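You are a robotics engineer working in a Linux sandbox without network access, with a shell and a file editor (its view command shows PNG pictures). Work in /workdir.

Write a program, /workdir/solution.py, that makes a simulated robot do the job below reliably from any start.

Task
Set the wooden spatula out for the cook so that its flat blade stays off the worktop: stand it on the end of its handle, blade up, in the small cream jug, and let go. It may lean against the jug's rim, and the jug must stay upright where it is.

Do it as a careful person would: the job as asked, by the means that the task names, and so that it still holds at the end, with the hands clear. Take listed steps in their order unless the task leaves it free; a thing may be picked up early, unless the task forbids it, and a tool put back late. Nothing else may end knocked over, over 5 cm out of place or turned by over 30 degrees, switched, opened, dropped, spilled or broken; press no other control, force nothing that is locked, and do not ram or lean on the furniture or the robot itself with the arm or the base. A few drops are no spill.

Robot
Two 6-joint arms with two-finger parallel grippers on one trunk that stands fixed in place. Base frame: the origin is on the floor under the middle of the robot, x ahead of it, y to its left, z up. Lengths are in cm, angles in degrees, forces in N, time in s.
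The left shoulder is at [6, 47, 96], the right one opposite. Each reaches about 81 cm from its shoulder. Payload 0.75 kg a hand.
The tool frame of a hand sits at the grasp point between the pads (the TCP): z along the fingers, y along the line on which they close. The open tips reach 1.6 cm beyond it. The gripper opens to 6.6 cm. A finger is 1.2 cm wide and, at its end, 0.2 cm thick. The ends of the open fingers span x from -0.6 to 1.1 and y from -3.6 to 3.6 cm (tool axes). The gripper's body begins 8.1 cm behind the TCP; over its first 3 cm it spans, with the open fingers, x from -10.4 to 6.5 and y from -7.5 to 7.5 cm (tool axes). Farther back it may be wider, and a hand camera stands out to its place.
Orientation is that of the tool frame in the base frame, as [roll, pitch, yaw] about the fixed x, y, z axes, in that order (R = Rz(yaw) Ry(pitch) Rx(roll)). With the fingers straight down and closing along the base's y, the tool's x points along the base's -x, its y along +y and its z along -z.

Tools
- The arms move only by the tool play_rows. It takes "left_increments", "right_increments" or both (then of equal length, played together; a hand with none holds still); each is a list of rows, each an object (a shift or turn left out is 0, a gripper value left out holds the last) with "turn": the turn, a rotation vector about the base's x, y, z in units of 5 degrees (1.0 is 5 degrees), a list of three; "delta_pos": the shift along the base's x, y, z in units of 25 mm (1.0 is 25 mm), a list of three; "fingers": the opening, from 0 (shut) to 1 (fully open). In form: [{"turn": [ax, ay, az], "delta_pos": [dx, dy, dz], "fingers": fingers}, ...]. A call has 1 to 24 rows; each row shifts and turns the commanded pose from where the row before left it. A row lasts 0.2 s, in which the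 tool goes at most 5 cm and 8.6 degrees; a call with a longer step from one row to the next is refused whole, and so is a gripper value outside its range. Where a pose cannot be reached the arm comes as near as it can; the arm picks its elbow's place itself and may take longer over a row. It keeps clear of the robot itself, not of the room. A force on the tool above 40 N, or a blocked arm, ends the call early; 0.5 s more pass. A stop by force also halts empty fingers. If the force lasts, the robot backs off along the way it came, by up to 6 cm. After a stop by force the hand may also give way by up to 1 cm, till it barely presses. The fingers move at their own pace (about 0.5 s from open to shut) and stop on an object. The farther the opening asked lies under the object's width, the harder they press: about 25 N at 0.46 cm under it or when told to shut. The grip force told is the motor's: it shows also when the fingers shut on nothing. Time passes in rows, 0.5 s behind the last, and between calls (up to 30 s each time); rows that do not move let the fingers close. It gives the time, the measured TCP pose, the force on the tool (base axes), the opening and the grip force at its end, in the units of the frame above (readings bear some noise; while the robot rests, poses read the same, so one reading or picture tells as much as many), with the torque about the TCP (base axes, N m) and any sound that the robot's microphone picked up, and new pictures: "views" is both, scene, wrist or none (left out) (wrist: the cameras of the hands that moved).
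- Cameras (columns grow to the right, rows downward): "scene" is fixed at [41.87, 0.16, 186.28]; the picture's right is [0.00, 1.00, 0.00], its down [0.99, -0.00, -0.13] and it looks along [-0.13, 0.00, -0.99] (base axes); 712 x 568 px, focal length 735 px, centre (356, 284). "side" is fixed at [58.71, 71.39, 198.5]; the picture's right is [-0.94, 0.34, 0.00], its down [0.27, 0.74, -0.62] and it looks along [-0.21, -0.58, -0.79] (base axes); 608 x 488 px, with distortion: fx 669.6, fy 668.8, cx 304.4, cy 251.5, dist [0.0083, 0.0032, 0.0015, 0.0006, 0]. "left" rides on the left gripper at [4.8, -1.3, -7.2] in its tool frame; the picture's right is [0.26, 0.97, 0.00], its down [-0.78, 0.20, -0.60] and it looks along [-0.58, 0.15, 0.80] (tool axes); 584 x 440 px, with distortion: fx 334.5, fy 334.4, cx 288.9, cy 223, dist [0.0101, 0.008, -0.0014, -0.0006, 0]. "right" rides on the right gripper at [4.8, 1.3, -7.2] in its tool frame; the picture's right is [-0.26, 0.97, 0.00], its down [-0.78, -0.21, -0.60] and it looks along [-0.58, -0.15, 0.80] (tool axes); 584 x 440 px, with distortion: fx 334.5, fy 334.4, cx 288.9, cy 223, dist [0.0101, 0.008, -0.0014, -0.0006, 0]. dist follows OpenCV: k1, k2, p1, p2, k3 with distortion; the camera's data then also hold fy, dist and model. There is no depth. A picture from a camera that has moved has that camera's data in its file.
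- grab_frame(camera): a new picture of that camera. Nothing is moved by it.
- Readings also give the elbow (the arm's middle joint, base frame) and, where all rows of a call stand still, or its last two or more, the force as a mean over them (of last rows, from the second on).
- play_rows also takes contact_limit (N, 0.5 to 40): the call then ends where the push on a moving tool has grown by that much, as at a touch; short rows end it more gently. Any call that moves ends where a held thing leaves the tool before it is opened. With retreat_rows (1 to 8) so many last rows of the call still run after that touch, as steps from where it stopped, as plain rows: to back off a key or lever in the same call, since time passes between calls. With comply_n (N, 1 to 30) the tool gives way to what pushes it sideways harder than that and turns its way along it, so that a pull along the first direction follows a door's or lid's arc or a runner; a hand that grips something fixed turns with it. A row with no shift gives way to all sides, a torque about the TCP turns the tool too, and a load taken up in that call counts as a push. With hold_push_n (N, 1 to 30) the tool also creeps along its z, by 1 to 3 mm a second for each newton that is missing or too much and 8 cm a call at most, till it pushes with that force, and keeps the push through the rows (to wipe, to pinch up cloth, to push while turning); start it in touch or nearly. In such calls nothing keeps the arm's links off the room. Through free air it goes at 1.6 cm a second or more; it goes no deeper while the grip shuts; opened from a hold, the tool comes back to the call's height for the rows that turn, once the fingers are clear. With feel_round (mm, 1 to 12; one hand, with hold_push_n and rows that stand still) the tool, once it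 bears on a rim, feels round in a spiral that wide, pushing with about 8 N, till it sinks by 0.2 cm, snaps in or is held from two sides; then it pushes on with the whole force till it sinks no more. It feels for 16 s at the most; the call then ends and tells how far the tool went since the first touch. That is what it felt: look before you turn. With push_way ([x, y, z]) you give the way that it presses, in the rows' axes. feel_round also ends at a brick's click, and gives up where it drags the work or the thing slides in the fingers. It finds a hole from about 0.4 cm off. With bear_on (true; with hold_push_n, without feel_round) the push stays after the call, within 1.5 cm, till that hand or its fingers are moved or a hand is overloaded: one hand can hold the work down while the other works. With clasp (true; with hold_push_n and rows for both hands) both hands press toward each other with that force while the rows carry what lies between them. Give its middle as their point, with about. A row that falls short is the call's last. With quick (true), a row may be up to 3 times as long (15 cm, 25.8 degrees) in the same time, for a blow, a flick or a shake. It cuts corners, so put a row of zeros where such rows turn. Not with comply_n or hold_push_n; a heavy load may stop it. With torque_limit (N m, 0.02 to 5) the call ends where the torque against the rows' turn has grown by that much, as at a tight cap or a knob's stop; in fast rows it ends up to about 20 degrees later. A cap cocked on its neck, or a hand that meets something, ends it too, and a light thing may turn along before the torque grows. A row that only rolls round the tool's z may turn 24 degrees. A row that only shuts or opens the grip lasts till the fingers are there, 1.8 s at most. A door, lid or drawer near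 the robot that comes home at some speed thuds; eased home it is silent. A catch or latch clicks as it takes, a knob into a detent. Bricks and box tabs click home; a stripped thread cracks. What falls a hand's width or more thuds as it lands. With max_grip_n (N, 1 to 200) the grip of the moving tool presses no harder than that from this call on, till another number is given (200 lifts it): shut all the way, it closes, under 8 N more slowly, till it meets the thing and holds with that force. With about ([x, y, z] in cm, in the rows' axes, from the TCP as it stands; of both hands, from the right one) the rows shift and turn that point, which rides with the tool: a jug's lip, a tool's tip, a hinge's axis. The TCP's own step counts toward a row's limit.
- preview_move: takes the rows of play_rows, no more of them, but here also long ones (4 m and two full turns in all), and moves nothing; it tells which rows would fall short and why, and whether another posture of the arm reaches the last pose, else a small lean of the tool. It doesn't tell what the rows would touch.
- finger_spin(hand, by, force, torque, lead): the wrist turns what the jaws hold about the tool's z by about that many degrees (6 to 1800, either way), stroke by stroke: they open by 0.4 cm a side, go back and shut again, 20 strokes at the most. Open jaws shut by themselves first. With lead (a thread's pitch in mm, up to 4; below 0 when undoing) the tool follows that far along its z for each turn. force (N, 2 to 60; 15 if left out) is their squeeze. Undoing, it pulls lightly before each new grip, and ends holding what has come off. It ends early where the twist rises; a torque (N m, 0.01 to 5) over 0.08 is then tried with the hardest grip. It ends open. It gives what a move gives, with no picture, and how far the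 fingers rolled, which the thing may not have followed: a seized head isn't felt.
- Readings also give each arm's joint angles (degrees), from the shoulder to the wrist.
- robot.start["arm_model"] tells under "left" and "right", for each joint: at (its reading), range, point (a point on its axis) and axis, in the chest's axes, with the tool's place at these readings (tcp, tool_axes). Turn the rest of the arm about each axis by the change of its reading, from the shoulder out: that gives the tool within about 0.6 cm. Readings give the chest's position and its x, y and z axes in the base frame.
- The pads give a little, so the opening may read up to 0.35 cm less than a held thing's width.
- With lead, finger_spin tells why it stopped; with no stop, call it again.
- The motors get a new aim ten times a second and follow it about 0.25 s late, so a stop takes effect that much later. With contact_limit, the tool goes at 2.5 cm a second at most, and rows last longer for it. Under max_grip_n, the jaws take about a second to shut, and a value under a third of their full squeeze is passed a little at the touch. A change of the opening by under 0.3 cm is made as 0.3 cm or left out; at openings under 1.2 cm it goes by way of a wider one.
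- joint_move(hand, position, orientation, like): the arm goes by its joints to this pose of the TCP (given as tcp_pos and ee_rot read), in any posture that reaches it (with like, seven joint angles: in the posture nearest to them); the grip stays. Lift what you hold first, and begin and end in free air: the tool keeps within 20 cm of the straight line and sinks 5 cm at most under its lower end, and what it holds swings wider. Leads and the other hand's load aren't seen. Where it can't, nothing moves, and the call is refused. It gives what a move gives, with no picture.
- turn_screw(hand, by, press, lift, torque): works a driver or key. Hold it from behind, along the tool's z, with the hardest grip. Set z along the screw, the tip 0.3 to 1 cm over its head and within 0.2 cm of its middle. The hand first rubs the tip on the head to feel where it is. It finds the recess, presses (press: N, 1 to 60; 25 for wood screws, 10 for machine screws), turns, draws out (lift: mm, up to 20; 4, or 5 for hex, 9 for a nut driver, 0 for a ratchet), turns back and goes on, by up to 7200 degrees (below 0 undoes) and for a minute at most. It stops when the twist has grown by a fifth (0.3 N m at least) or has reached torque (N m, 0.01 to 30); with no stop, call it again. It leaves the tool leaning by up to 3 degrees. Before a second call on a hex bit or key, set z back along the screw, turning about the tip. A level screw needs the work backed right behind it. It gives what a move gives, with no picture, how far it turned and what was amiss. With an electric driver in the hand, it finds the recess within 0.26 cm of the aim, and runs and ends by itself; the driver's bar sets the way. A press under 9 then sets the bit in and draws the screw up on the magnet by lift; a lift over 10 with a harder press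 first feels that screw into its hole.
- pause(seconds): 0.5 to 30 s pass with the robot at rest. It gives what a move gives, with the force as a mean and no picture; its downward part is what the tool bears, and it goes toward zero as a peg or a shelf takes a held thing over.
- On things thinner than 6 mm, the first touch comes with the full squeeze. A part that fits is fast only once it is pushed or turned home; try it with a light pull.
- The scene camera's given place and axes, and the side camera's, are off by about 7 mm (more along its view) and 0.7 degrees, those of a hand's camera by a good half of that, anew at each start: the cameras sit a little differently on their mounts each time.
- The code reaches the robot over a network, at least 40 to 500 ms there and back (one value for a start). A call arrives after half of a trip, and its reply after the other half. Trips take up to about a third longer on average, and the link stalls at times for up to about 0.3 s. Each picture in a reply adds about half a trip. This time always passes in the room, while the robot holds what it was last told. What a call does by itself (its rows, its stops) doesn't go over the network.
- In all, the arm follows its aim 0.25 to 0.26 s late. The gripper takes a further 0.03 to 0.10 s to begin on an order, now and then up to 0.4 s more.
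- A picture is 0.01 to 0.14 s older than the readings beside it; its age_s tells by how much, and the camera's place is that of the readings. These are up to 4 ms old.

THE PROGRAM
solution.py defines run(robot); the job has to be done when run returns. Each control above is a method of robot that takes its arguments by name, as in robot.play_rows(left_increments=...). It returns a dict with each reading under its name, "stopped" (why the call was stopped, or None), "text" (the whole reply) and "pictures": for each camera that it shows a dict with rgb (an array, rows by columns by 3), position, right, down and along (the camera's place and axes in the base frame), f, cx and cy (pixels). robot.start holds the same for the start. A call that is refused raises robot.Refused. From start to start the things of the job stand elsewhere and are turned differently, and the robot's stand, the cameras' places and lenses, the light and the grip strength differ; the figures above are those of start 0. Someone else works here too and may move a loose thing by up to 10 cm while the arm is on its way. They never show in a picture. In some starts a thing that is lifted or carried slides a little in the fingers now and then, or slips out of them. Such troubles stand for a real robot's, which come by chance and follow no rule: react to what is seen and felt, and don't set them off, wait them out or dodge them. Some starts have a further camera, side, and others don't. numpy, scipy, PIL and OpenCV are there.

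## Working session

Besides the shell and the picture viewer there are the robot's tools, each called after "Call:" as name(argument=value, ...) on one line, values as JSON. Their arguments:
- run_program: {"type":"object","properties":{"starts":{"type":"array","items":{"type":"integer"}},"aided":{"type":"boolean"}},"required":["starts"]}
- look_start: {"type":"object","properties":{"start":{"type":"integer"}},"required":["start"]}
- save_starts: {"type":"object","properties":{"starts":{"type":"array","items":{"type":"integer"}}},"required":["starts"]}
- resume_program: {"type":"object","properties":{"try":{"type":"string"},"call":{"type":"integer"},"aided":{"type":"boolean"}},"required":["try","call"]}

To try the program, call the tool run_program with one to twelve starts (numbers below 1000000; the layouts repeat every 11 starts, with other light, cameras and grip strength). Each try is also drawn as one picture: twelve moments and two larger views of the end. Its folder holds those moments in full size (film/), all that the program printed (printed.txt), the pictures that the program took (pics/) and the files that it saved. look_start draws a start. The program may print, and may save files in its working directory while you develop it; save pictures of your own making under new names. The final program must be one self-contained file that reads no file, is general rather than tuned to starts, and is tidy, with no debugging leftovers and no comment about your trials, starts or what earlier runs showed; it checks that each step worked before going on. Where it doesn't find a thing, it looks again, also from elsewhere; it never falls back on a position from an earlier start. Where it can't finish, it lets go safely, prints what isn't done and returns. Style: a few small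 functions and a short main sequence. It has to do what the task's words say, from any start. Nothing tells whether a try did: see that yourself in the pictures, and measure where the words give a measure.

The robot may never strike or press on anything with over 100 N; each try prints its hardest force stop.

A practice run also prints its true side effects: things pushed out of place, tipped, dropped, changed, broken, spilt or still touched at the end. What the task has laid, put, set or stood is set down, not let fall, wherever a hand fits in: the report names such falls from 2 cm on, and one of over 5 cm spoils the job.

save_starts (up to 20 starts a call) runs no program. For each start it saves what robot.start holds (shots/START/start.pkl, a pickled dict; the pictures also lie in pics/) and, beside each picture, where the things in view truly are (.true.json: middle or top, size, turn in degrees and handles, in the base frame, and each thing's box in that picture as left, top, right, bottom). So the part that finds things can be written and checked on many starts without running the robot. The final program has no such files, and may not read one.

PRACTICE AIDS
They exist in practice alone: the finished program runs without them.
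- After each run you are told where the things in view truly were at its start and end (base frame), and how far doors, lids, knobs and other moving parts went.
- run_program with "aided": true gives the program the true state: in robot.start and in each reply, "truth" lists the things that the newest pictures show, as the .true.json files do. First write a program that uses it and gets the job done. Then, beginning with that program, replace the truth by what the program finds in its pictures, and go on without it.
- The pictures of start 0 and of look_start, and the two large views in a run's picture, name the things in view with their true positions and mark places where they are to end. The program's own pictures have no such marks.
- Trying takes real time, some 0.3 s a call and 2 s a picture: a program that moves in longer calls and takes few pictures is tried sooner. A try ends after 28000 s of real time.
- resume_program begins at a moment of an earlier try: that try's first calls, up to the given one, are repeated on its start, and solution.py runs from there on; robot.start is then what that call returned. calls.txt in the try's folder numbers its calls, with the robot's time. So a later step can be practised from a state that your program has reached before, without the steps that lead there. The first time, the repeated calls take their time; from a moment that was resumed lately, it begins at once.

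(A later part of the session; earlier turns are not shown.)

Call:
run_program(starts=[200,201,202,203,204,205,206,207,208,209,210,211])

```text
start 200: the program ran to its end; ended at 167 s after 93 calls; force stops 0; side effects: none; picture: runs/017_start200/film.png
truly, at the start (base frame, cm): wooden spatula middle [45.8, 24.6, 92.9], turned 51.0 degrees; milk jug middle [39.7, -2.0, 97.3], turned 66.0 degrees; kitchen scale tare button middle [63.9, -49.3, 94.2], slid to -0.0 (shut 0.0, open 0.2)
truly, at the end (base frame, cm): wooden spatula middle [40.8, -7.6, 106.6], turned -68.0 degrees; milk jug top [39.0, -3.7, 93.1], turned 66.0 degrees; milk jug middle [39.7, -2.0, 97.3], turned 66.0 degrees; clear clip box middle [69.0, 3.2, 96.9], turned -90.0 degrees; small baking tray middle [73.5, 34.2, 93.5], turned -88.0 degrees; grey-blue bowl middle [70.0, -19.8, 96.5], turned -90.0 degrees; kitchen scale tare button middle [63.9, -49.3, 94.2], slid to -0.0 (shut 0.0, open 0.2)
truly, parts that move: kitchen scale tare button slides from 0 (shut) to 2 (open) mm: -0 at the start, -0 to -0 on the way, -0 at the end; cutlery drawer slides from 0 (shut) to 420 (open) mm: 0 at the start, 0 to 0 on the way, 0 at the end; front lid clip turns from 0 (shut) to 90 (open) degrees: 0 at the start, 0 to 0 on the way, 0 at the end; left lid clip turns from 0 (shut) to 90 (open) degrees: 0 at the start, 0 to 0 on the way, 0 at the end
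Setback: the spatula is not where it was seen
Done: the spatula stands in the jug.

start 201: the program ran to its end; ended at 176 s after 110 calls; force stops 0; side effects: none; picture: runs/017_start201/film.png
truly, at the start (base frame, cm): wooden spatula middle [45.4, 16.2, 92.9], turned -166.0 degrees; milk jug top [45.0, -3.0, 93.1], turned 22.0 degrees; milk jug middle [46.7, -2.3, 97.3], turned 22.0 degrees; clear clip box middle [69.0, 14.9, 96.9], turned -90.0 degrees
truly, at the end (base frame, cm): wooden spatula middle [44.5, -7.1, 106.7], turned -89.0 degrees; milk jug top [45.0, -3.0, 93.1], turned 21.0 degrees; milk jug middle [46.7, -2.3, 97.3], turned 21.0 degrees; kitchen scale tare button middle [63.9, -37.6, 94.2], slid to -0.0 (shut 0.0, open 0.2); clear clip box middle [69.0, 14.9, 96.9], turned -90.0 degrees; kitchen scale middle [72.5, -32.1, 93.2], turned -90.0 degrees; grey-blue bowl middle [70.0, -8.1, 96.5], turned -90.0 degrees
truly, parts that move: kitchen scale tare button slides from 0 (shut) to 2 (open) mm: -0 at the start, -0 to -0 on the way, -0 at the end; front lid clip turns from 0 (shut) to 90 (open) degrees: 0 at the start, 0 to 0 on the way, 0 at the end; left lid clip turns from 0 (shut) to 90 (open) degrees: 0 at the start, 0 to 0 on the way, 0 at the end
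Setback: the fingers did not shut on the handle
Done: the spatula stands in the jug.

start 202: the program ran to its end; ended at 127 s after 73 calls; force stops 0; side effects: none; picture: runs/017_start202/film.png
truly, at the start (base frame, cm): wooden spatula middle [38.6, 20.9, 92.9], turned -99.0 degrees; milk jug top [48.6, -15.1, 93.1], turned 123.0 degrees; milk jug middle [47.6, -13.6, 97.3], turned 123.0 degrees; clear clip box middle [64.0, 2.3, 96.9], turned -90.0 degrees; grey-blue bowl middle [65.0, -20.7, 96.5], turned -90.0 degrees; small baking tray middle [68.5, 33.3, 93.5], turned -88.0 degrees
truly, at the end (base frame, cm): wooden spatula middle [47.9, -10.9, 106.6], turned 101.0 degrees; milk jug top [48.6, -15.1, 93.1], turned 123.0 degrees; clear clip box middle [64.0, 2.3, 96.9], turned -90.0 degrees; milk jug middle [47.6, -13.6, 97.3], turned 123.0 degrees; kitchen scale tare button middle [58.9, -50.2, 94.2], slid to -0.0 (shut 0.0, open 0.2); kitchen scale middle [67.5, -44.7, 93.2], turned -90.0 degrees; grey-blue bowl middle [65.0, -20.7, 96.5], turned -90.0 degrees; front lid clip middle [77.5, 0.3, 92.9], turned to 0.0 degrees (shut 0.0, open 90.0); small baking tray middle [68.5, 33.3, 93.5], turned -88.0 degrees
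truly, parts that move: kitchen scale tare button slides from 0 (shut) to 2 (open) mm: -0 at the start, -0 to -0 on the way, -0 at the end; front lid clip turns from 0 (shut) to 90 (open) degrees: 0 at the start, 0 to 0 on the way, 0 at the end; right lid clip turns from 0 (shut) to 90 (open) degrees: 0 at the start, 0 to 0 on the way, 0 at the end
Done: the spatula stands in the jug.

start 203: the program ran to its end; ended at 159 s after 88 calls; force stops 0; side effects: none; picture: runs/017_start203/film.png
truly, at the start (base frame, cm): wooden spatula middle [47.2, 27.3, 92.9], turned -101.0 degrees; milk jug top [51.1, -12.2, 93.1], turned 167.0 degrees; milk jug middle [49.3, -11.8, 97.3], turned 167.0 degrees
truly, at the end (base frame, cm): wooden spatula middle [50.6, -8.0, 106.6], turned 99.0 degrees; milk jug top [51.1, -12.2, 93.1], turned 167.0 degrees; milk jug middle [49.3, -11.8, 97.3], turned 167.0 degrees; clear clip box middle [74.0, 2.0, 96.9], turned -90.0 degrees; kitchen scale tare button middle [68.9, -50.5, 94.2], slid to -0.0 (shut 0.0, open 0.2); grey-blue bowl middle [75.0, -21.0, 96.5], turned -90.0 degrees; kitchen scale middle [77.5, -45.0, 93.2], turned -90.0 degrees
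truly, parts that move: cutlery drawer slides from 0 (shut) to 420 (open) mm: 0 at the start, 0 to 0 on the way, 0 at the end; front lid clip turns from 0 (shut) to 90 (open) degrees: 0 at the start, 0 to 0 on the way, 0 at the end; kitchen scale tare button slides from 0 (shut) to 2 (open) mm: -0 at the start, -0 to -0 on the way, -0 at the end
Setback: the spatula is not where it was seen
Done: the spatula stands in the jug.

start 204: the program ran to its end; ended at 126 s after 79 calls; force stops 0; side effects: none; picture: runs/017_start204/film.png
truly, at the start (base frame, cm): wooden spatula middle [39.9, 8.9, 92.9], turned -102.0 degrees; milk jug top [36.8, -13.0, 93.1], turned -95.0 degrees; milk jug middle [36.6, -14.8, 97.3], turned -95.0 degrees
truly, at the end (base frame, cm): wooden spatula middle [36.8, -8.1, 106.3], turned 92.0 degrees; milk jug top [36.8, -13.0, 93.1], turned -95.0 degrees; milk jug middle [36.7, -14.8, 97.3], turned -95.0 degrees; grey-blue bowl middle [70.0, -32.6, 96.5], turned -90.0 degrees; clear clip box middle [69.0, -9.6, 96.9], turned -90.0 degrees; small baking tray middle [73.5, 21.4, 93.5], turned -88.0 degrees
truly, parts that move: cutlery drawer slides from 0 (shut) to 420 (open) mm: 0 at the start, 0 to 0 on the way, 0 at the end
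Done: the spatula stands in the jug.

start 205: the program ran to its end; ended at 141 s after 77 calls; force stops 0; side effects: none; picture: runs/017_start205/film.png
truly, at the start (base frame, cm): wooden spatula middle [49.7, 18.5, 92.9], turned 89.0 degrees; milk jug top [48.7, -3.8, 93.1], turned -106.0 degrees; milk jug middle [48.2, -5.5, 97.3], turned -106.0 degrees
truly, at the end (base frame, cm): wooden spatula middle [49.5, -8.0, 106.6], turned -75.0 degrees; milk jug top [48.7, -3.8, 93.1], turned -106.0 degrees; milk jug middle [48.2, -5.5, 97.3], turned -106.0 degrees; grey-blue bowl middle [71.7, -20.0, 96.5], turned -90.0 degrees; clear clip box middle [70.7, 3.0, 96.9], turned -90.0 degrees; kitchen scale middle [74.2, -44.0, 93.2], turned -90.0 degrees; small baking tray middle [75.2, 34.0, 93.5], turned -88.0 degrees
truly, parts that move: cutlery drawer slides from 0 (shut) to 420 (open) mm: 0 at the start, 0 to 0 on the way, 0 at the end; front lid clip turns from 0 (shut) to 90 (open) degrees: 0 at the start, 0 to 0 on the way, 0 at the end; left lid clip turns from 0 (shut) to 90 (open) degrees: 0 at the start, 0 to 0 on the way, 0 at the end
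Done: the spatula stands in the jug.

start 206: the program ran to its end; ended at 125 s after 79 calls; force stops 0; side effects: none; picture: runs/017_start206/film.png
truly, at the start (base frame, cm): wooden spatula middle [43.2, 25.6, 92.9], turned 115.0 degrees; milk jug top [47.1, -5.4, 93.1], turned 64.0 degrees; milk jug middle [47.9, -3.8, 97.3], turned 64.0 degrees; clear clip box middle [69.0, -1.8, 96.9], turned -90.0 degrees
truly, at the end (base frame, cm): wooden spatula middle [47.2, -9.9, 106.6], turned -83.0 degrees; milk jug top [47.1, -5.4, 93.1], turned 64.0 degrees; milk jug middle [47.9, -3.8, 97.3], turned 64.0 degrees; grey-blue bowl middle [70.0, -24.8, 96.5], turned -90.0 degrees; clear clip box middle [69.0, -1.8, 96.9], turned -90.0 degrees; kitchen scale middle [72.5, -48.8, 93.2], turned -90.0 degrees; small baking tray middle [73.5, 29.2, 93.5], turned -88.0 degrees
truly, parts that move: kitchen scale tare button slides from 0 (shut) to 2 (open) mm: -0 at the start, -0 to -0 on the way, -0 at the end; cutlery drawer slides from 0 (shut) to 420 (open) mm: 0 at the start, 0 to 0 on the way, 0 at the end; front lid clip turns from 0 (shut) to 90 (open) degrees: 0 at the start, 0 to 0 on the way, 0 at the end
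Done: the spatula stands in the jug.

start 207: the program ran to its end; ended at 145 s after 87 calls; force stops 0; side effects: none; picture: runs/017_start207/film.png
truly, at the start (base frame, cm): wooden spatula middle [40.3, 13.4, 92.9], turned -68.0 degrees; milk jug top [48.0, -10.9, 93.1], turned -123.0 degrees; milk jug middle [47.0, -12.4, 97.3], turned -123.0 degrees
truly, at the end (base frame, cm): wooden spatula middle [50.4, -14.5, 106.6], turned -56.0 degrees; milk jug top [48.0, -10.9, 93.1], turned -124.0 degrees; milk jug middle [47.0, -12.4, 97.3], turned -124.0 degrees; clear clip box middle [69.0, -7.3, 96.9], turned -90.0 degrees; grey-blue bowl middle [70.0, -30.3, 96.5], turned -90.0 degrees; small baking tray middle [73.5, 23.7, 93.5], turned -88.0 degrees; kitchen scale middle [72.5, -54.3, 93.2], turned -90.0 degrees
truly, parts that move: cutlery drawer slides from 0 (shut) to 420 (open) mm: 0 at the start, 0 to 0 on the way, 0 at the end; front lid clip turns from 0 (shut) to 90 (open) degrees: 0 at the start, 0 to 0 on the way, 0 at the end
Setback: the spatula is not where it was seen
Done: the spatula stands in the jug.

start 208: the program ran to its end; ended at 182 s after 103 calls; force stops 0; side effects: none; picture: runs/017_start208/film.png
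truly, at the start (base frame, cm): wooden spatula middle [52.2, 12.1, 92.9], turned -94.0 degrees; milk jug top [40.4, -18.6, 93.1], turned 142.0 degrees; milk jug middle [39.0, -17.5, 97.3], turned 142.0 degrees; hob three zone key middle [43.9, 96.0, 92.9], slid to -0.0 (shut 0.0, open 0.2); hob two zone key middle [43.9, 100.0, 92.9], slid to -0.0 (shut 0.0, open 0.2); oven function knob middle [33.9, 83.7, 74.9], turned to 135.0 degrees (shut 0.0, open 315.0); hob one zone key middle [43.9, 104.0, 92.9], slid to -0.0 (shut 0.0, open 0.2); clear clip box middle [69.0, -7.3, 96.9], turned -90.0 degrees
truly, at the end (base frame, cm): wooden spatula middle [38.3, -14.9, 106.7], turned 122.0 degrees; milk jug top [40.4, -18.6, 93.1], turned 142.0 degrees; milk jug middle [39.0, -17.5, 97.3], turned 142.0 degrees; kitchen scale tare button middle [63.9, -59.8, 94.2], slid to -0.0 (shut 0.0, open 0.2); grey-blue bowl middle [70.0, -30.3, 96.5], turned -90.0 degrees; kitchen scale middle [72.5, -54.3, 93.2], turned -90.0 degrees
truly, parts that move: hob three zone key slides from 0 (shut) to 2 (open) mm: -0 at the start, -0 to -0 on the way, -0 at the end; hob two zone key slides from 0 (shut) to 2 (open) mm: -0 at the start, -0 to -0 on the way, -0 at the end; oven function knob turns from 0 (shut) to 315 (open) degrees: 135 at the start, 135 to 135 on the way, 135 at the end; hob one zone key slides from 0 (shut) to 2 (open) mm: -0 at the start, -0 to -0 on the way, -0 at the end; front lid clip turns from 0 (shut) to 90 (open) degrees: 0 at the start, 0 to 0 on the way, 0 at the end; left lid clip turns from 0 (shut) to 90 (open) degrees: 0 at the start, 0 to 0 on the way, 0 at the end; cutlery drawer slides from 0 (shut) to 420 (open) mm: 0 at the start, 0 to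 0 on the way, 0 at the end; kitchen scale tare button slides from 0 (shut) to 2 (open) mm: -0 at the start, -0 to -0 on the way, -0 at the end
Setback: the spatula slipped out of the fingers
Done: the spatula stands in the jug.

start 209: the program ran to its end; ended at 124 s after 75 calls; force stops 0; side effects: none; picture: runs/017_start209/film.png
truly, at the start (base frame, cm): wooden spatula middle [44.4, 17.8, 92.9], turned -143.0 degrees; milk jug top [36.9, -12.2, 93.1], turned -57.0 degrees; milk jug middle [37.9, -13.7, 97.3], turned -57.0 degrees; clear clip box middle [69.0, -6.2, 96.9], turned -90.0 degrees
truly, at the end (base frame, cm): wooden spatula middle [38.3, -16.2, 106.6], turned -75.0 degrees; milk jug top [36.9, -12.2, 93.1], turned -57.0 degrees; milk jug middle [37.9, -13.7, 97.3], turned -57.0 degrees; clear clip box middle [69.0, -6.2, 96.9], turned -90.0 degrees; kitchen scale tare button middle [63.9, -58.7, 94.2], slid to -0.0 (shut 0.0, open 0.2); grey-blue bowl middle [70.0, -29.2, 96.5], turned -90.0 degrees
truly, parts that move: cutlery drawer slides from 0 (shut) to 420 (open) mm: 0 at the start, 0 to 0 on the way, 0 at the end; kitchen scale tare button slides from 0 (shut) to 2 (open) mm: -0 at the start, -0 to -0 on the way, -0 at the end
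Done: the spatula stands in the jug.

start 210: the program ran to its end; ended at 138 s after 79 calls; force stops 0; side effects: none; picture: runs/017_start210/film.png
truly, at the start (base frame, cm): wooden spatula middle [47.5, 19.1, 92.9], turned 99.0 degrees; milk jug top [50.8, -6.3, 93.1], turned 137.0 degrees; milk jug middle [49.5, -5.1, 97.3], turned 137.0 degrees; clear clip box middle [69.0, 7.1, 96.9], turned -90.0 degrees
truly, at the end (base frame, cm): wooden spatula middle [51.2, -2.2, 106.7], turned 93.0 degrees; milk jug top [50.8, -6.3, 93.1], turned 137.0 degrees; milk jug middle [49.5, -5.1, 97.3], turned 137.0 degrees; clear clip box middle [69.0, 7.1, 96.9], turned -90.0 degrees; kitchen scale tare button middle [63.9, -45.4, 94.2], slid to -0.0 (shut 0.0, open 0.2); kitchen scale middle [72.5, -39.9, 93.2], turned -90.0 degrees; grey-blue bowl middle [70.0, -15.9, 96.5], turned -90.0 degrees; small baking tray middle [73.5, 38.1, 93.5], turned -88.0 degrees; front lid clip middle [82.5, 5.1, 92.9], turned to 0.0 degrees (shut 0.0, open 90.0)
truly, parts that move: kitchen scale tare button slides from 0 (shut) to 2 (open) mm: -0 at the start, -0 to -0 on the way, -0 at the end; cutlery drawer slides from 0 (shut) to 420 (open) mm: 0 at the start, 0 to 0 on the way, 0 at the end; front lid clip turns from 0 (shut) to 90 (open) degrees: 0 at the start, 0 to 0 on the way, 0 at the end; left lid clip turns from 0 (shut) to 90 (open) degrees: 0 at the start, 0 to 0 on the way, 0 at the end; right lid clip turns from 0 (shut) to 90 (open) degrees: 0 at the start, 0 to 0 on the way, 0 at the end
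Done: the spatula stands in the jug.

start 211: the program ran to its end; ended at 144 s after 80 calls; force stops 0; side effects: none; picture: runs/017_start211/film.png
truly, at the start (base frame, cm): wooden spatula middle [45.8, 24.6, 92.9], turned 51.0 degrees; milk jug top [39.0, -3.7, 93.1], turned 66.0 degrees; milk jug middle [39.7, -2.0, 97.3], turned 66.0 degrees
truly, at the end (base frame, cm): wooden spatula middle [40.3, -7.8, 106.6], turned -75.0 degrees; milk jug top [39.0, -3.7, 93.1], turned 66.0 degrees; milk jug middle [39.7, -2.0, 97.3], turned 66.0 degrees; clear clip box middle [69.0, 3.2, 96.9], turned -90.0 degrees; small baking tray middle [73.5, 34.2, 93.5], turned -88.0 degrees; grey-blue bowl middle [70.0, -19.8, 96.5], turned -90.0 degrees; kitchen scale tare button middle [63.9, -49.3, 94.2], slid to -0.0 (shut 0.0, open 0.2)
truly, parts that move: kitchen scale tare button slides from 0 (shut) to 2 (open) mm: -0 at the start, -0 to -0 on the way, -0 at the end; cutlery drawer slides from 0 (shut) to 420 (open) mm: 0 at the start, 0 to 0 on the way, 0 at the end; front lid clip turns from 0 (shut) to 90 (open) degrees: 0 at the start, 0 to 0 on the way, 0 at the end
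Done: the spatula stands in the jug.
```

View /workdir/runs/017_start201/film.png

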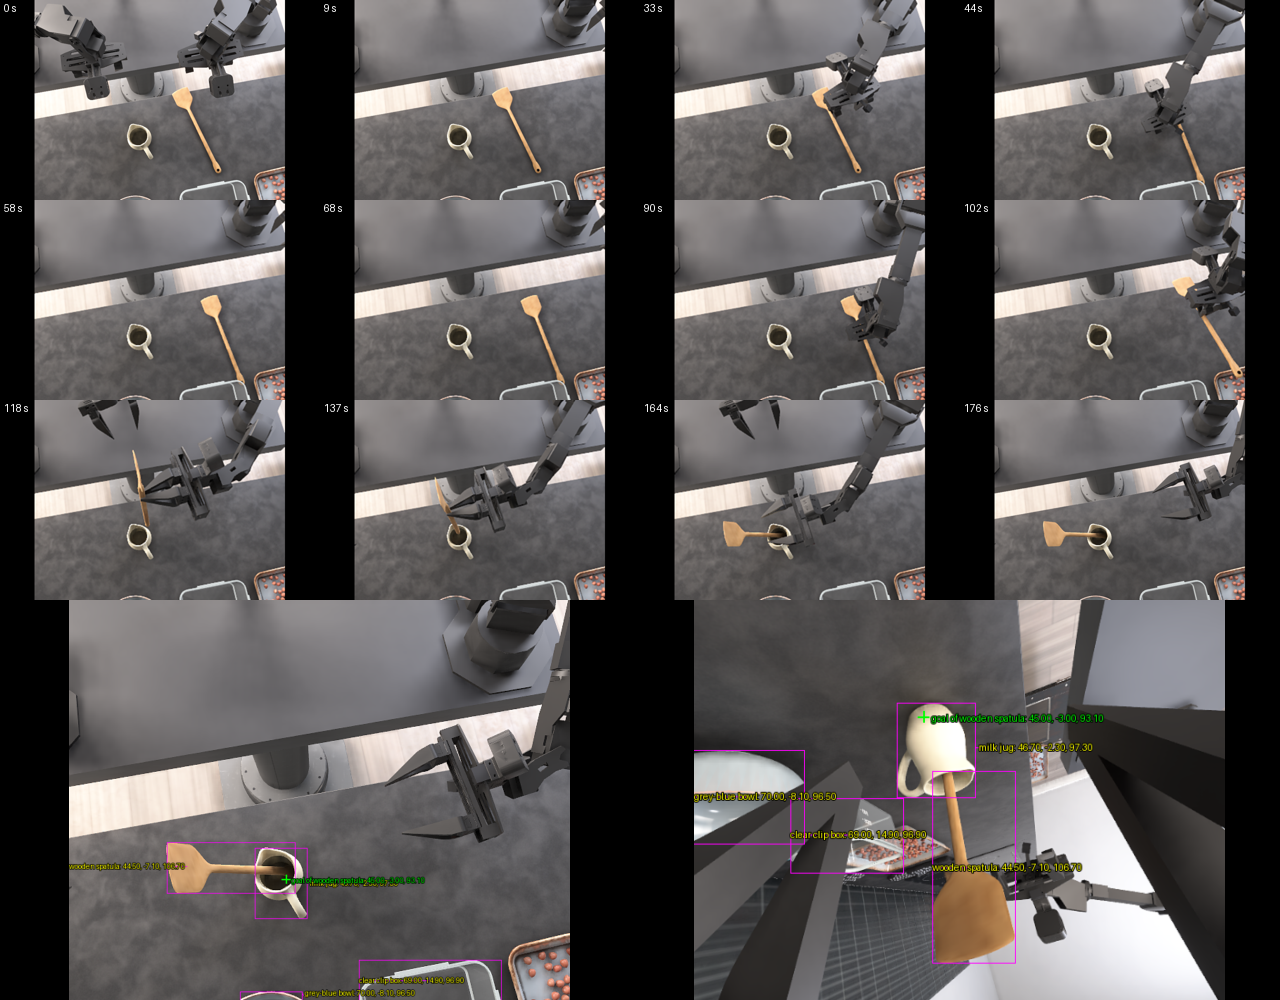

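View /workdir/runs/017_start208/film.png

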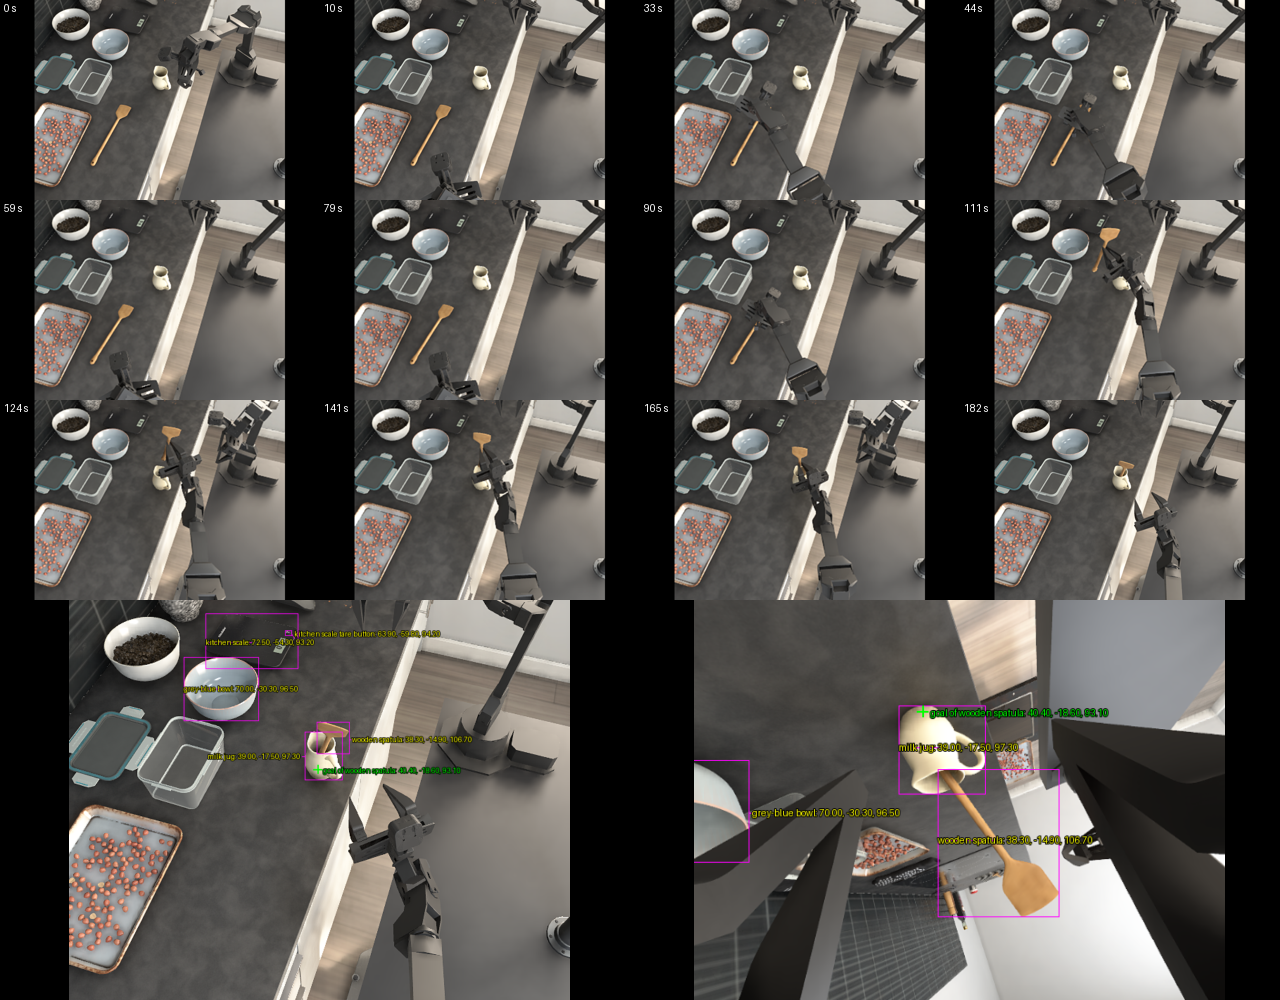

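```bash
cd /workdir && ls runs/017_start201 runs/017_start201/film && cat runs/017_start201/printed.txt && cat tile.py && sed -n 325,350p solution.py
```

```text
runs/017_start201:
calls.txt
film
film.png
pics
printed.txt
solution.py

runs/017_start201/film:
00_0s.png
01_9s.png
02_33s.png
03_44s.png
04_58s.png
05_68s.png
06_90s.png
07_102s.png
08_118s.png
09_137s.png
10_164s.png
11_176s.png
Setback: the fingers did not shut on the handle
Done: the spatula stands in the jug.
import sys,cv2,numpy as np
out=sys.argv[1]; ncol=int(sys.argv[2]); W=int(sys.argv[3])
ims=[]
for f in sys.argv[4:]:
    im=cv2.imread(f); H=int(W*0.77); im=cv2.resize(im,(W,H),interpolation=cv2.INTER_AREA)
    cv2.putText(im,f.split('/')[-1][:-4],(5,18),0,0.55,(0,255,255),2); ims.append(im)
while len(ims)%ncol: ims.append(np.zeros_like(ims[0]))
cv2.imwrite(out,np.vstack([np.hstack(ims[i:i+ncol]) for i in range(0,len(ims),ncol)]))
            for q in np.linspace(a, b, int(np.abs(b - a).max() * 2) + 2):
                pose, last = self.pose_at(q), poses[-1]
                if max(norm(pose.p - last.p) / 2.5, norm(twist(pose.R @ last.R.T)) / 5) > pace:
                    poses.append(pose)
        return poses[1:] + [self.pose_at(postures[-1])]

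    def swing(self, postures, pace=1):
        """Go through the postures; after a stop, go on from the nearest one."""
        for _ in range(6):
            poses = self.path(postures, pace)
            if all(self.follow(poses[first:first + 24]) for first in range(0, len(poses), 24)):
                return
            postures = postures[np.abs(postures - self.posture(self.pose)).max(1).argmin():]
        raise Setback("the arm is held up")

    def shift(self, by):
        self.swing([self.posture(Pose(self.aim.p + by * part, self.aim.R)) for part in np.linspace(0.1, 1, 10)], 0.4)

    def cleared(self, q, height, mouth=None):
        """The posture, raised until hand and load are above that height and folded until they are off the jug."""
        points = np.r_[HAND, place(inverse(self.grasp), SPATULA_CORNERS)] if self.grasp else HAND
        while q[1] > -150:
            now = place(self.pose_at(q), points)
            if now[:, 2].min() < height:
                q = q + [0, -0.25, 0, 0, 0, 0]
            elif mouth is not None and apart(now, mouth).min() < 16:
```

```bash
cd /workdir && cat > ends.py <<'E'
import sys,cv2,numpy as np,glob
ims=[]
for d in sorted(glob.glob('runs/%s_start*'%sys.argv[1])):
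    im=cv2.imread(d+'/film.png')[600:]
    im=cv2.resize(im,(640,200),interpolation=cv2.INTER_AREA)
    cv2.putText(im,d.split('start')[-1],(2,18),0,0.55,(0,255,255),2); ims.append(im)
while len(ims)%2: ims.append(np.zeros_like(ims[0]))
cv2.imwrite('ends_%s.png'%sys.argv[1],np.vstack([np.hstack(ims[i:i+2]) for i in range(0,len(ims),2)]))
E
python3 ends.py 017
```

```text
(no output)
```

View /workdir/ends_017.png

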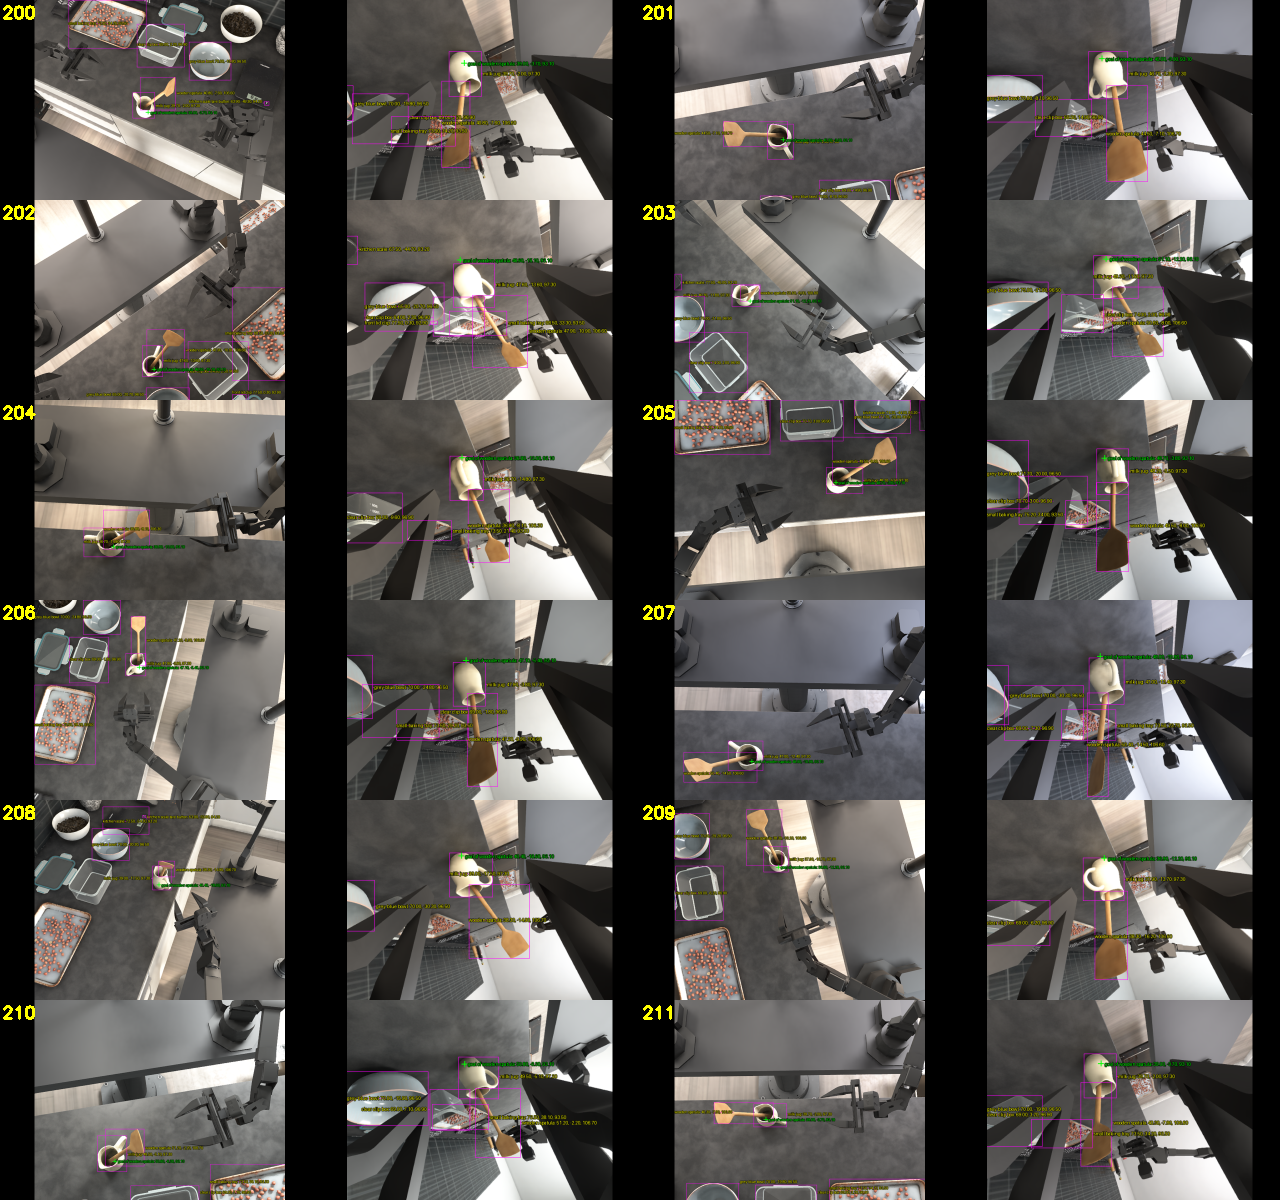

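Call:
run_program(starts=[3001,3002,3003,3004,3005,3006,3007,3008,3009,3010,3011,3012])

```text
start 3001: the program ran to its end; ended at 116 s after 74 calls; force stops 0; side effects: none; picture: runs/018_start3001/film.png
truly, at the start (base frame, cm): wooden spatula middle [40.3, 13.4, 92.9], turned -68.0 degrees; milk jug top [48.0, -10.9, 93.1], turned -123.0 degrees; milk jug middle [47.0, -12.4, 97.3], turned -123.0 degrees; clear clip box middle [69.0, -7.3, 96.9], turned -90.0 degrees
truly, at the end (base frame, cm): wooden spatula middle [50.3, -14.5, 106.6], turned -61.0 degrees; milk jug top [48.0, -10.9, 93.1], turned -123.0 degrees; milk jug middle [47.0, -12.4, 97.3], turned -123.0 degrees; grey-blue bowl middle [70.0, -30.3, 96.5], turned -90.0 degrees; clear clip box middle [69.0, -7.3, 96.9], turned -90.0 degrees; kitchen scale tare button middle [63.9, -59.8, 94.2], slid to -0.0 (shut 0.0, open 0.2); small baking tray middle [73.5, 23.7, 93.5], turned -88.0 degrees; kitchen scale middle [72.5, -54.3, 93.2], turned -90.0 degrees
truly, parts that move: cutlery drawer slides from 0 (shut) to 420 (open) mm: 0 at the start, 0 to 0 on the way, 0 at the end; kitchen scale tare button slides from 0 (shut) to 2 (open) mm: -0 at the start, -0 to -0 on the way, -0 at the end; front lid clip turns from 0 (shut) to 90 (open) degrees: 0 at the start, 0 to 0 on the way, 0 at the end
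Done: the spatula stands in the jug.

start 3002: the program ran to its end; ended at 117 s after 74 calls; force stops 0; side effects: none; picture: runs/018_start3002/film.png
truly, at the start (base frame, cm): wooden spatula middle [52.2, 12.1, 92.9], turned -94.0 degrees; milk jug top [40.4, -18.6, 93.1], turned 142.0 degrees; milk jug middle [39.0, -17.5, 97.3], turned 142.0 degrees; hob three zone key middle [43.9, 96.0, 92.9], slid to -0.0 (shut 0.0, open 0.2); hob two zone key middle [43.9, 100.0, 92.9], slid to -0.0 (shut 0.0, open 0.2); oven function knob middle [33.9, 83.7, 74.9], turned to 135.0 degrees (shut 0.0, open 315.0); hob one zone key middle [43.9, 104.0, 92.9], slid to -0.0 (shut 0.0, open 0.2); clear clip box middle [69.0, -7.3, 96.9], turned -90.0 degrees; grey-blue bowl middle [70.0, -30.3, 96.5], turned -90.0 degrees
truly, at the end (base frame, cm): wooden spatula middle [43.4, -22.3, 106.5], turned -59.0 degrees; milk jug top [40.4, -18.6, 93.1], turned 142.0 degrees; milk jug middle [39.0, -17.5, 97.3], turned 142.0 degrees; kitchen scale tare button middle [63.9, -59.8, 94.2], slid to -0.0 (shut 0.0, open 0.2); grey-blue bowl middle [70.0, -30.3, 96.5], turned -90.0 degrees; kitchen scale middle [72.5, -54.3, 93.2], turned -90.0 degrees
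truly, parts that move: hob three zone key slides from 0 (shut) to 2 (open) mm: -0 at the start, -0 to -0 on the way, -0 at the end; hob two zone key slides from 0 (shut) to 2 (open) mm: -0 at the start, -0 to -0 on the way, -0 at the end; oven function knob turns from 0 (shut) to 315 (open) degrees: 135 at the start, 135 to 135 on the way, 135 at the end; hob one zone key slides from 0 (shut) to 2 (open) mm: -0 at the start, -0 to -0 on the way, -0 at the end; front lid clip turns from 0 (shut) to 90 (open) degrees: 0 at the start, 0 to 0 on the way, 0 at the end; left lid clip turns from 0 (shut) to 90 (open) degrees: 0 at the start, 0 to 0 on the way, 0 at the end; cutlery drawer slides from 0 (shut) to 420 (open) mm: 0 at the start, 0 to 0 on the way, 0 at the end; kitchen scale tare button slides from 0 (shut) to 2 (open) mm: -0 at the start, -0 to -0 on the way, -0 at the end
Done: the spatula stands in the jug.

start 3003: the program ran to its end; ended at 120 s after 76 calls; force stops 0; side effects: none; picture: runs/018_start3003/film.png
truly, at the start (base frame, cm): wooden spatula middle [44.4, 17.8, 92.9], turned -142.0 degrees; milk jug top [36.9, -12.2, 93.1], turned -57.0 degrees; milk jug middle [37.9, -13.7, 97.3], turned -57.0 degrees; clear clip box middle [69.0, -6.2, 96.9], turned -90.0 degrees
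truly, at the end (base frame, cm): wooden spatula middle [39.4, -15.6, 106.7], turned -59.0 degrees; milk jug top [36.9, -12.2, 93.1], turned -57.0 degrees; milk jug middle [37.9, -13.7, 97.3], turned -57.0 degrees; clear clip box middle [69.0, -6.2, 96.9], turned -90.0 degrees; grey-blue bowl middle [70.0, -29.2, 96.5], turned -90.0 degrees; kitchen scale tare button middle [63.9, -58.7, 94.2], slid to -0.0 (shut 0.0, open 0.2)
truly, parts that move: cutlery drawer slides from 0 (shut) to 420 (open) mm: 0 at the start, 0 to 0 on the way, 0 at the end; kitchen scale tare button slides from 0 (shut) to 2 (open) mm: -0 at the start, -0 to -0 on the way, -0 at the end
Done: the spatula stands in the jug.

start 3004: the program ran to its end; ended at 170 s after 92 calls; force stops 0; side effects: none; picture: runs/018_start3004/film.png
truly, at the start (base frame, cm): wooden spatula middle [47.5, 19.1, 92.9], turned 99.0 degrees; milk jug top [50.8, -6.3, 93.1], turned 137.0 degrees; milk jug middle [49.5, -5.1, 97.3], turned 137.0 degrees; clear clip box middle [69.0, 7.1, 96.9], turned -90.0 degrees
truly, at the end (base frame, cm): wooden spatula middle [52.9, -10.4, 106.5], turned -69.0 degrees; milk jug top [50.8, -6.3, 93.1], turned 137.0 degrees; milk jug middle [49.5, -5.1, 97.3], turned 137.0 degrees; clear clip box middle [69.0, 7.1, 96.9], turned -90.0 degrees; kitchen scale tare button middle [63.9, -45.4, 94.2], slid to -0.0 (shut 0.0, open 0.2); grey-blue bowl middle [70.0, -15.9, 96.5], turned -90.0 degrees; kitchen scale middle [72.5, -39.9, 93.2], turned -90.0 degrees; small baking tray middle [73.5, 38.1, 93.5], turned -88.0 degrees
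truly, parts that move: kitchen scale tare button slides from 0 (shut) to 2 (open) mm: -0 at the start, -0 to -0 on the way, -0 at the end; cutlery drawer slides from 0 (shut) to 420 (open) mm: 0 at the start, 0 to 0 on the way, 0 at the end; front lid clip turns from 0 (shut) to 90 (open) degrees: 0 at the start, 0 to 0 on the way, 0 at the end; left lid clip turns from 0 (shut) to 90 (open) degrees: 0 at the start, 0 to 0 on the way, 0 at the end; right lid clip turns from 0 (shut) to 90 (open) degrees: 0 at the start, 0 to 0 on the way, 0 at the end
Setback: the spatula is not where it was seen
Done: the spatula stands in the jug.

start 3005: the program ran to its end; ended at 147 s after 90 calls; force stops 0; side effects: none; picture: runs/018_start3005/film.png
truly, at the start (base frame, cm): wooden spatula middle [45.8, 24.6, 92.9], turned 51.0 degrees; milk jug top [39.0, -3.7, 93.1], turned 66.0 degrees; milk jug middle [39.7, -2.1, 97.3], turned 66.0 degrees; clear clip box middle [69.0, 3.2, 96.9], turned -90.0 degrees
truly, at the end (base frame, cm): wooden spatula middle [40.3, -7.8, 106.6], turned -72.0 degrees; milk jug top [39.0, -3.7, 93.1], turned 66.0 degrees; milk jug middle [39.7, -2.0, 97.3], turned 66.0 degrees; clear clip box middle [69.0, 3.2, 96.9], turned -90.0 degrees; small baking tray middle [73.5, 34.2, 93.5], turned -88.0 degrees
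truly, parts that move: kitchen scale tare button slides from 0 (shut) to 2 (open) mm: -0 at the start, -0 to -0 on the way, -0 at the end; cutlery drawer slides from 0 (shut) to 420 (open) mm: 0 at the start, 0 to 0 on the way, 0 at the end; front lid clip turns from 0 (shut) to 90 (open) degrees: 0 at the start, 0 to 0 on the way, 0 at the end
Done: the spatula stands in the jug.

start 3006: the program ran to its end; ended at 125 s after 80 calls; force stops 0; side effects: none; picture: runs/018_start3006/film.png
truly, at the start (base frame, cm): wooden spatula middle [45.4, 16.2, 92.9], turned -166.0 degrees; milk jug top [45.0, -3.0, 93.1], turned 21.0 degrees; milk jug middle [46.7, -2.3, 97.3], turned 21.0 degrees; clear clip box middle [69.0, 14.9, 96.9], turned -90.0 degrees; grey-blue bowl middle [70.0, -8.1, 96.5], turned -90.0 degrees
truly, at the end (base frame, cm): wooden spatula middle [44.0, -7.1, 106.6], turned -98.0 degrees; milk jug top [45.0, -3.0, 93.1], turned 21.0 degrees; milk jug middle [46.7, -2.3, 97.3], turned 21.0 degrees; clear clip box middle [69.0, 14.9, 96.9], turned -90.0 degrees; kitchen scale tare button middle [63.9, -37.6, 94.2], slid to -0.0 (shut 0.0, open 0.2); kitchen scale middle [72.5, -32.1, 93.2], turned -90.0 degrees; grey-blue bowl middle [70.0, -8.1, 96.5], turned -90.0 degrees
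truly, parts that move: kitchen scale tare button slides from 0 (shut) to 2 (open) mm: -0 at the start, -0 to -0 on the way, -0 at the end; front lid clip turns from 0 (shut) to 90 (open) degrees: 0 at the start, 0 to 0 on the way, 0 at the end
Done: the spatula stands in the jug.

start 3007: the program ran to its end; ended at 121 s after 73 calls; force stops 0; side effects: none; picture: runs/018_start3007/film.png
truly, at the start (base frame, cm): wooden spatula middle [38.6, 20.9, 92.9], turned -99.0 degrees; milk jug top [48.6, -15.1, 93.1], turned 123.0 degrees; milk jug middle [47.6, -13.6, 97.3], turned 123.0 degrees; clear clip box middle [64.0, 2.3, 96.9], turned -90.0 degrees; grey-blue bowl middle [65.0, -20.7, 96.5], turned -90.0 degrees; small baking tray middle [68.5, 33.3, 93.5], turned -88.0 degrees
truly, at the end (base frame, cm): wooden spatula middle [48.1, -10.9, 106.6], turned 99.0 degrees; milk jug top [48.6, -15.1, 93.1], turned 123.0 degrees; clear clip box middle [64.0, 2.3, 96.9], turned -90.0 degrees; milk jug middle [47.6, -13.6, 97.3], turned 123.0 degrees; kitchen scale tare button middle [58.9, -50.2, 94.2], slid to -0.0 (shut 0.0, open 0.2); kitchen scale middle [67.5, -44.7, 93.2], turned -90.0 degrees; grey-blue bowl middle [65.0, -20.7, 96.5], turned -90.0 degrees; front lid clip middle [77.5, 0.3, 92.9], turned to 0.0 degrees (shut 0.0, open 90.0); small baking tray middle [68.5, 33.3, 93.5], turned -88.0 degrees
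truly, parts that move: kitchen scale tare button slides from 0 (shut) to 2 (open) mm: -0 at the start, -0 to -0 on the way, -0 at the end; front lid clip turns from 0 (shut) to 90 (open) degrees: 0 at the start, 0 to 0 on the way, 0 at the end; right lid clip turns from 0 (shut) to 90 (open) degrees: 0 at the start, 0 to 0 on the way, 0 at the end
Done: the spatula stands in the jug.

start 3008: the program ran to its end; ended at 151 s after 75 calls; force stops 0; side effects: none; picture: runs/018_start3008/film.png
truly, at the start (base frame, cm): wooden spatula middle [47.2, 27.3, 92.9], turned -101.0 degrees; milk jug top [51.1, -12.2, 93.1], turned 167.0 degrees; milk jug middle [49.3, -11.8, 97.3], turned 167.0 degrees
truly, at the end (base frame, cm): wooden spatula middle [50.1, -8.1, 106.6], turned 106.0 degrees; milk jug top [51.1, -12.2, 93.1], turned 167.0 degrees; milk jug middle [49.3, -11.8, 97.3], turned 167.0 degrees; clear clip box middle [74.0, 2.0, 96.9], turned -90.0 degrees; kitchen scale tare button middle [68.9, -50.5, 94.2], slid to -0.0 (shut 0.0, open 0.2); grey-blue bowl middle [75.0, -21.0, 96.5], turned -90.0 degrees; kitchen scale middle [77.5, -45.0, 93.2], turned -90.0 degrees
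truly, parts that move: cutlery drawer slides from 0 (shut) to 420 (open) mm: 0 at the start, 0 to 0 on the way, 0 at the end; kitchen scale tare button slides from 0 (shut) to 2 (open) mm: -0 at the start, -0 to -0 on the way, -0 at the end; front lid clip turns from 0 (shut) to 90 (open) degrees: 0 at the start, 0 to 0 on the way, 0 at the end
Done: the spatula stands in the jug.

start 3009: the program ran to its end; ended at 165 s after 92 calls; force stops 0; side effects: none; picture: runs/018_start3009/film.png
truly, at the start (base frame, cm): wooden spatula middle [39.9, 8.9, 92.9], turned -102.0 degrees; milk jug top [36.8, -13.0, 93.1], turned -95.0 degrees; milk jug middle [36.6, -14.8, 97.3], turned -95.0 degrees; clear clip box middle [69.0, -9.6, 96.9], turned -90.0 degrees; grey-blue bowl middle [70.0, -32.6, 96.5], turned -90.0 degrees
truly, at the end (base frame, cm): wooden spatula middle [39.2, -16.5, 106.6], turned -58.0 degrees; milk jug middle [36.6, -14.8, 97.3], turned -95.0 degrees; grey-blue bowl middle [70.0, -32.6, 96.5], turned -90.0 degrees; kitchen scale tare button middle [63.9, -62.1, 94.2], slid to -0.0 (shut 0.0, open 0.2)
truly, parts that move: cutlery drawer slides from 0 (shut) to 420 (open) mm: 0 at the start, 0 to 0 on the way, 0 at the end; front lid clip turns from 0 (shut) to 90 (open) degrees: 0 at the start, 0 to 0 on the way, 0 at the end; kitchen scale tare button slides from 0 (shut) to 2 (open) mm: -0 at the start, -0 to -0 on the way, -0 at the end
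Setback: the spatula is not where it was seen
Done: the spatula stands in the jug.

start 3010: the program ran to its end; ended at 135 s after 77 calls; force stops 0; side effects: none; picture: runs/018_start3010/film.png
truly, at the start (base frame, cm): wooden spatula middle [49.7, 18.5, 92.9], turned 89.0 degrees; milk jug top [48.7, -3.8, 93.1], turned -106.0 degrees; milk jug middle [48.2, -5.5, 97.3], turned -106.0 degrees; clear clip box middle [70.7, 3.0, 96.9], turned -90.0 degrees
truly, at the end (base frame, cm): wooden spatula middle [49.3, -8.0, 106.6], turned -77.0 degrees; milk jug top [48.7, -3.8, 93.1], turned -106.0 degrees; milk jug middle [48.2, -5.5, 97.3], turned -106.0 degrees; grey-blue bowl middle [71.7, -20.0, 96.5], turned -90.0 degrees; clear clip box middle [70.7, 3.0, 96.9], turned -90.0 degrees; small baking tray middle [75.2, 34.0, 93.5], turned -88.0 degrees
truly, parts that move: cutlery drawer slides from 0 (shut) to 420 (open) mm: 0 at the start, 0 to 0 on the way, 0 at the end; front lid clip turns from 0 (shut) to 90 (open) degrees: 0 at the start, 0 to 0 on the way, 0 at the end; left lid clip turns from 0 (shut) to 90 (open) degrees: 0 at the start, 0 to 0 on the way, 0 at the end
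Done: the spatula stands in the jug.

start 3011: the program ran to its end; ended at 125 s after 78 calls; force stops 0; side effects: none; picture: runs/018_start3011/film.png
truly, at the start (base frame, cm): wooden spatula middle [43.2, 25.6, 92.9], turned 115.0 degrees; milk jug top [47.1, -5.4, 93.1], turned 64.0 degrees; milk jug middle [47.9, -3.8, 97.3], turned 64.0 degrees; kitchen scale tare button middle [63.9, -54.3, 94.2], slid to -0.0 (shut 0.0, open 0.2); small baking tray middle [73.5, 29.2, 93.5], turned -88.0 degrees
truly, at the end (base frame, cm): wooden spatula middle [48.7, -9.3, 106.6], turned -64.0 degrees; milk jug top [47.1, -5.4, 93.1], turned 64.0 degrees; milk jug middle [47.9, -3.8, 97.3], turned 64.0 degrees; grey-blue bowl middle [70.0, -24.8, 96.5], turned -90.0 degrees; clear clip box middle [69.0, -1.8, 96.9], turned -90.0 degrees; kitchen scale tare button middle [63.9, -54.3, 94.2], slid to -0.0 (shut 0.0, open 0.2); kitchen scale middle [72.5, -48.8, 93.2], turned -90.0 degrees; small baking tray middle [73.5, 29.2, 93.5], turned -88.0 degrees
truly, parts that move: kitchen scale tare button slides from 0 (shut) to 2 (open) mm: -0 at the start, -0 to -0 on the way, -0 at the end; cutlery drawer slides from 0 (shut) to 420 (open) mm: 0 at the start, 0 to 0 on the way, 0 at the end; front lid clip turns from 0 (shut) to 90 (open) degrees: 0 at the start, 0 to 0 on the way, 0 at the end
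Done: the spatula stands in the jug.

start 3012: the program ran to its end; ended at 165 s after 102 calls; force stops 0; side effects: none; picture: runs/018_start3012/film.png
truly, at the start (base frame, cm): wooden spatula middle [40.3, 13.4, 92.9], turned -68.0 degrees; milk jug top [48.0, -10.9, 93.1], turned -123.0 degrees; milk jug middle [47.0, -12.4, 97.3], turned -123.0 degrees
truly, at the end (base frame, cm): wooden spatula middle [50.5, -14.3, 106.6], turned -57.0 degrees; milk jug top [48.0, -10.9, 93.1], turned -124.0 degrees; milk jug middle [47.0, -12.4, 97.3], turned -124.0 degrees; clear clip box middle [69.0, -7.3, 96.9], turned -90.0 degrees; grey-blue bowl middle [70.0, -30.3, 96.5], turned -90.0 degrees; small baking tray middle [73.5, 23.7, 93.5], turned -88.0 degrees; kitchen scale tare button middle [63.9, -59.8, 94.2], slid to -0.0 (shut 0.0, open 0.2)
truly, parts that move: cutlery drawer slides from 0 (shut) to 420 (open) mm: 0 at the start, 0 to 0 on the way, 0 at the end; kitchen scale tare button slides from 0 (shut) to 2 (open) mm: -0 at the start, -0 to -0 on the way, -0 at the end; front lid clip turns from 0 (shut) to 90 (open) degrees: 0 at the start, 0 to 0 on the way, 0 at the end
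Setback: the spatula slipped out of the fingers
Done: the spatula stands in the jug.
```

```bash
cd /workdir && python3 ends.py 018
```

```text
(no output)
```

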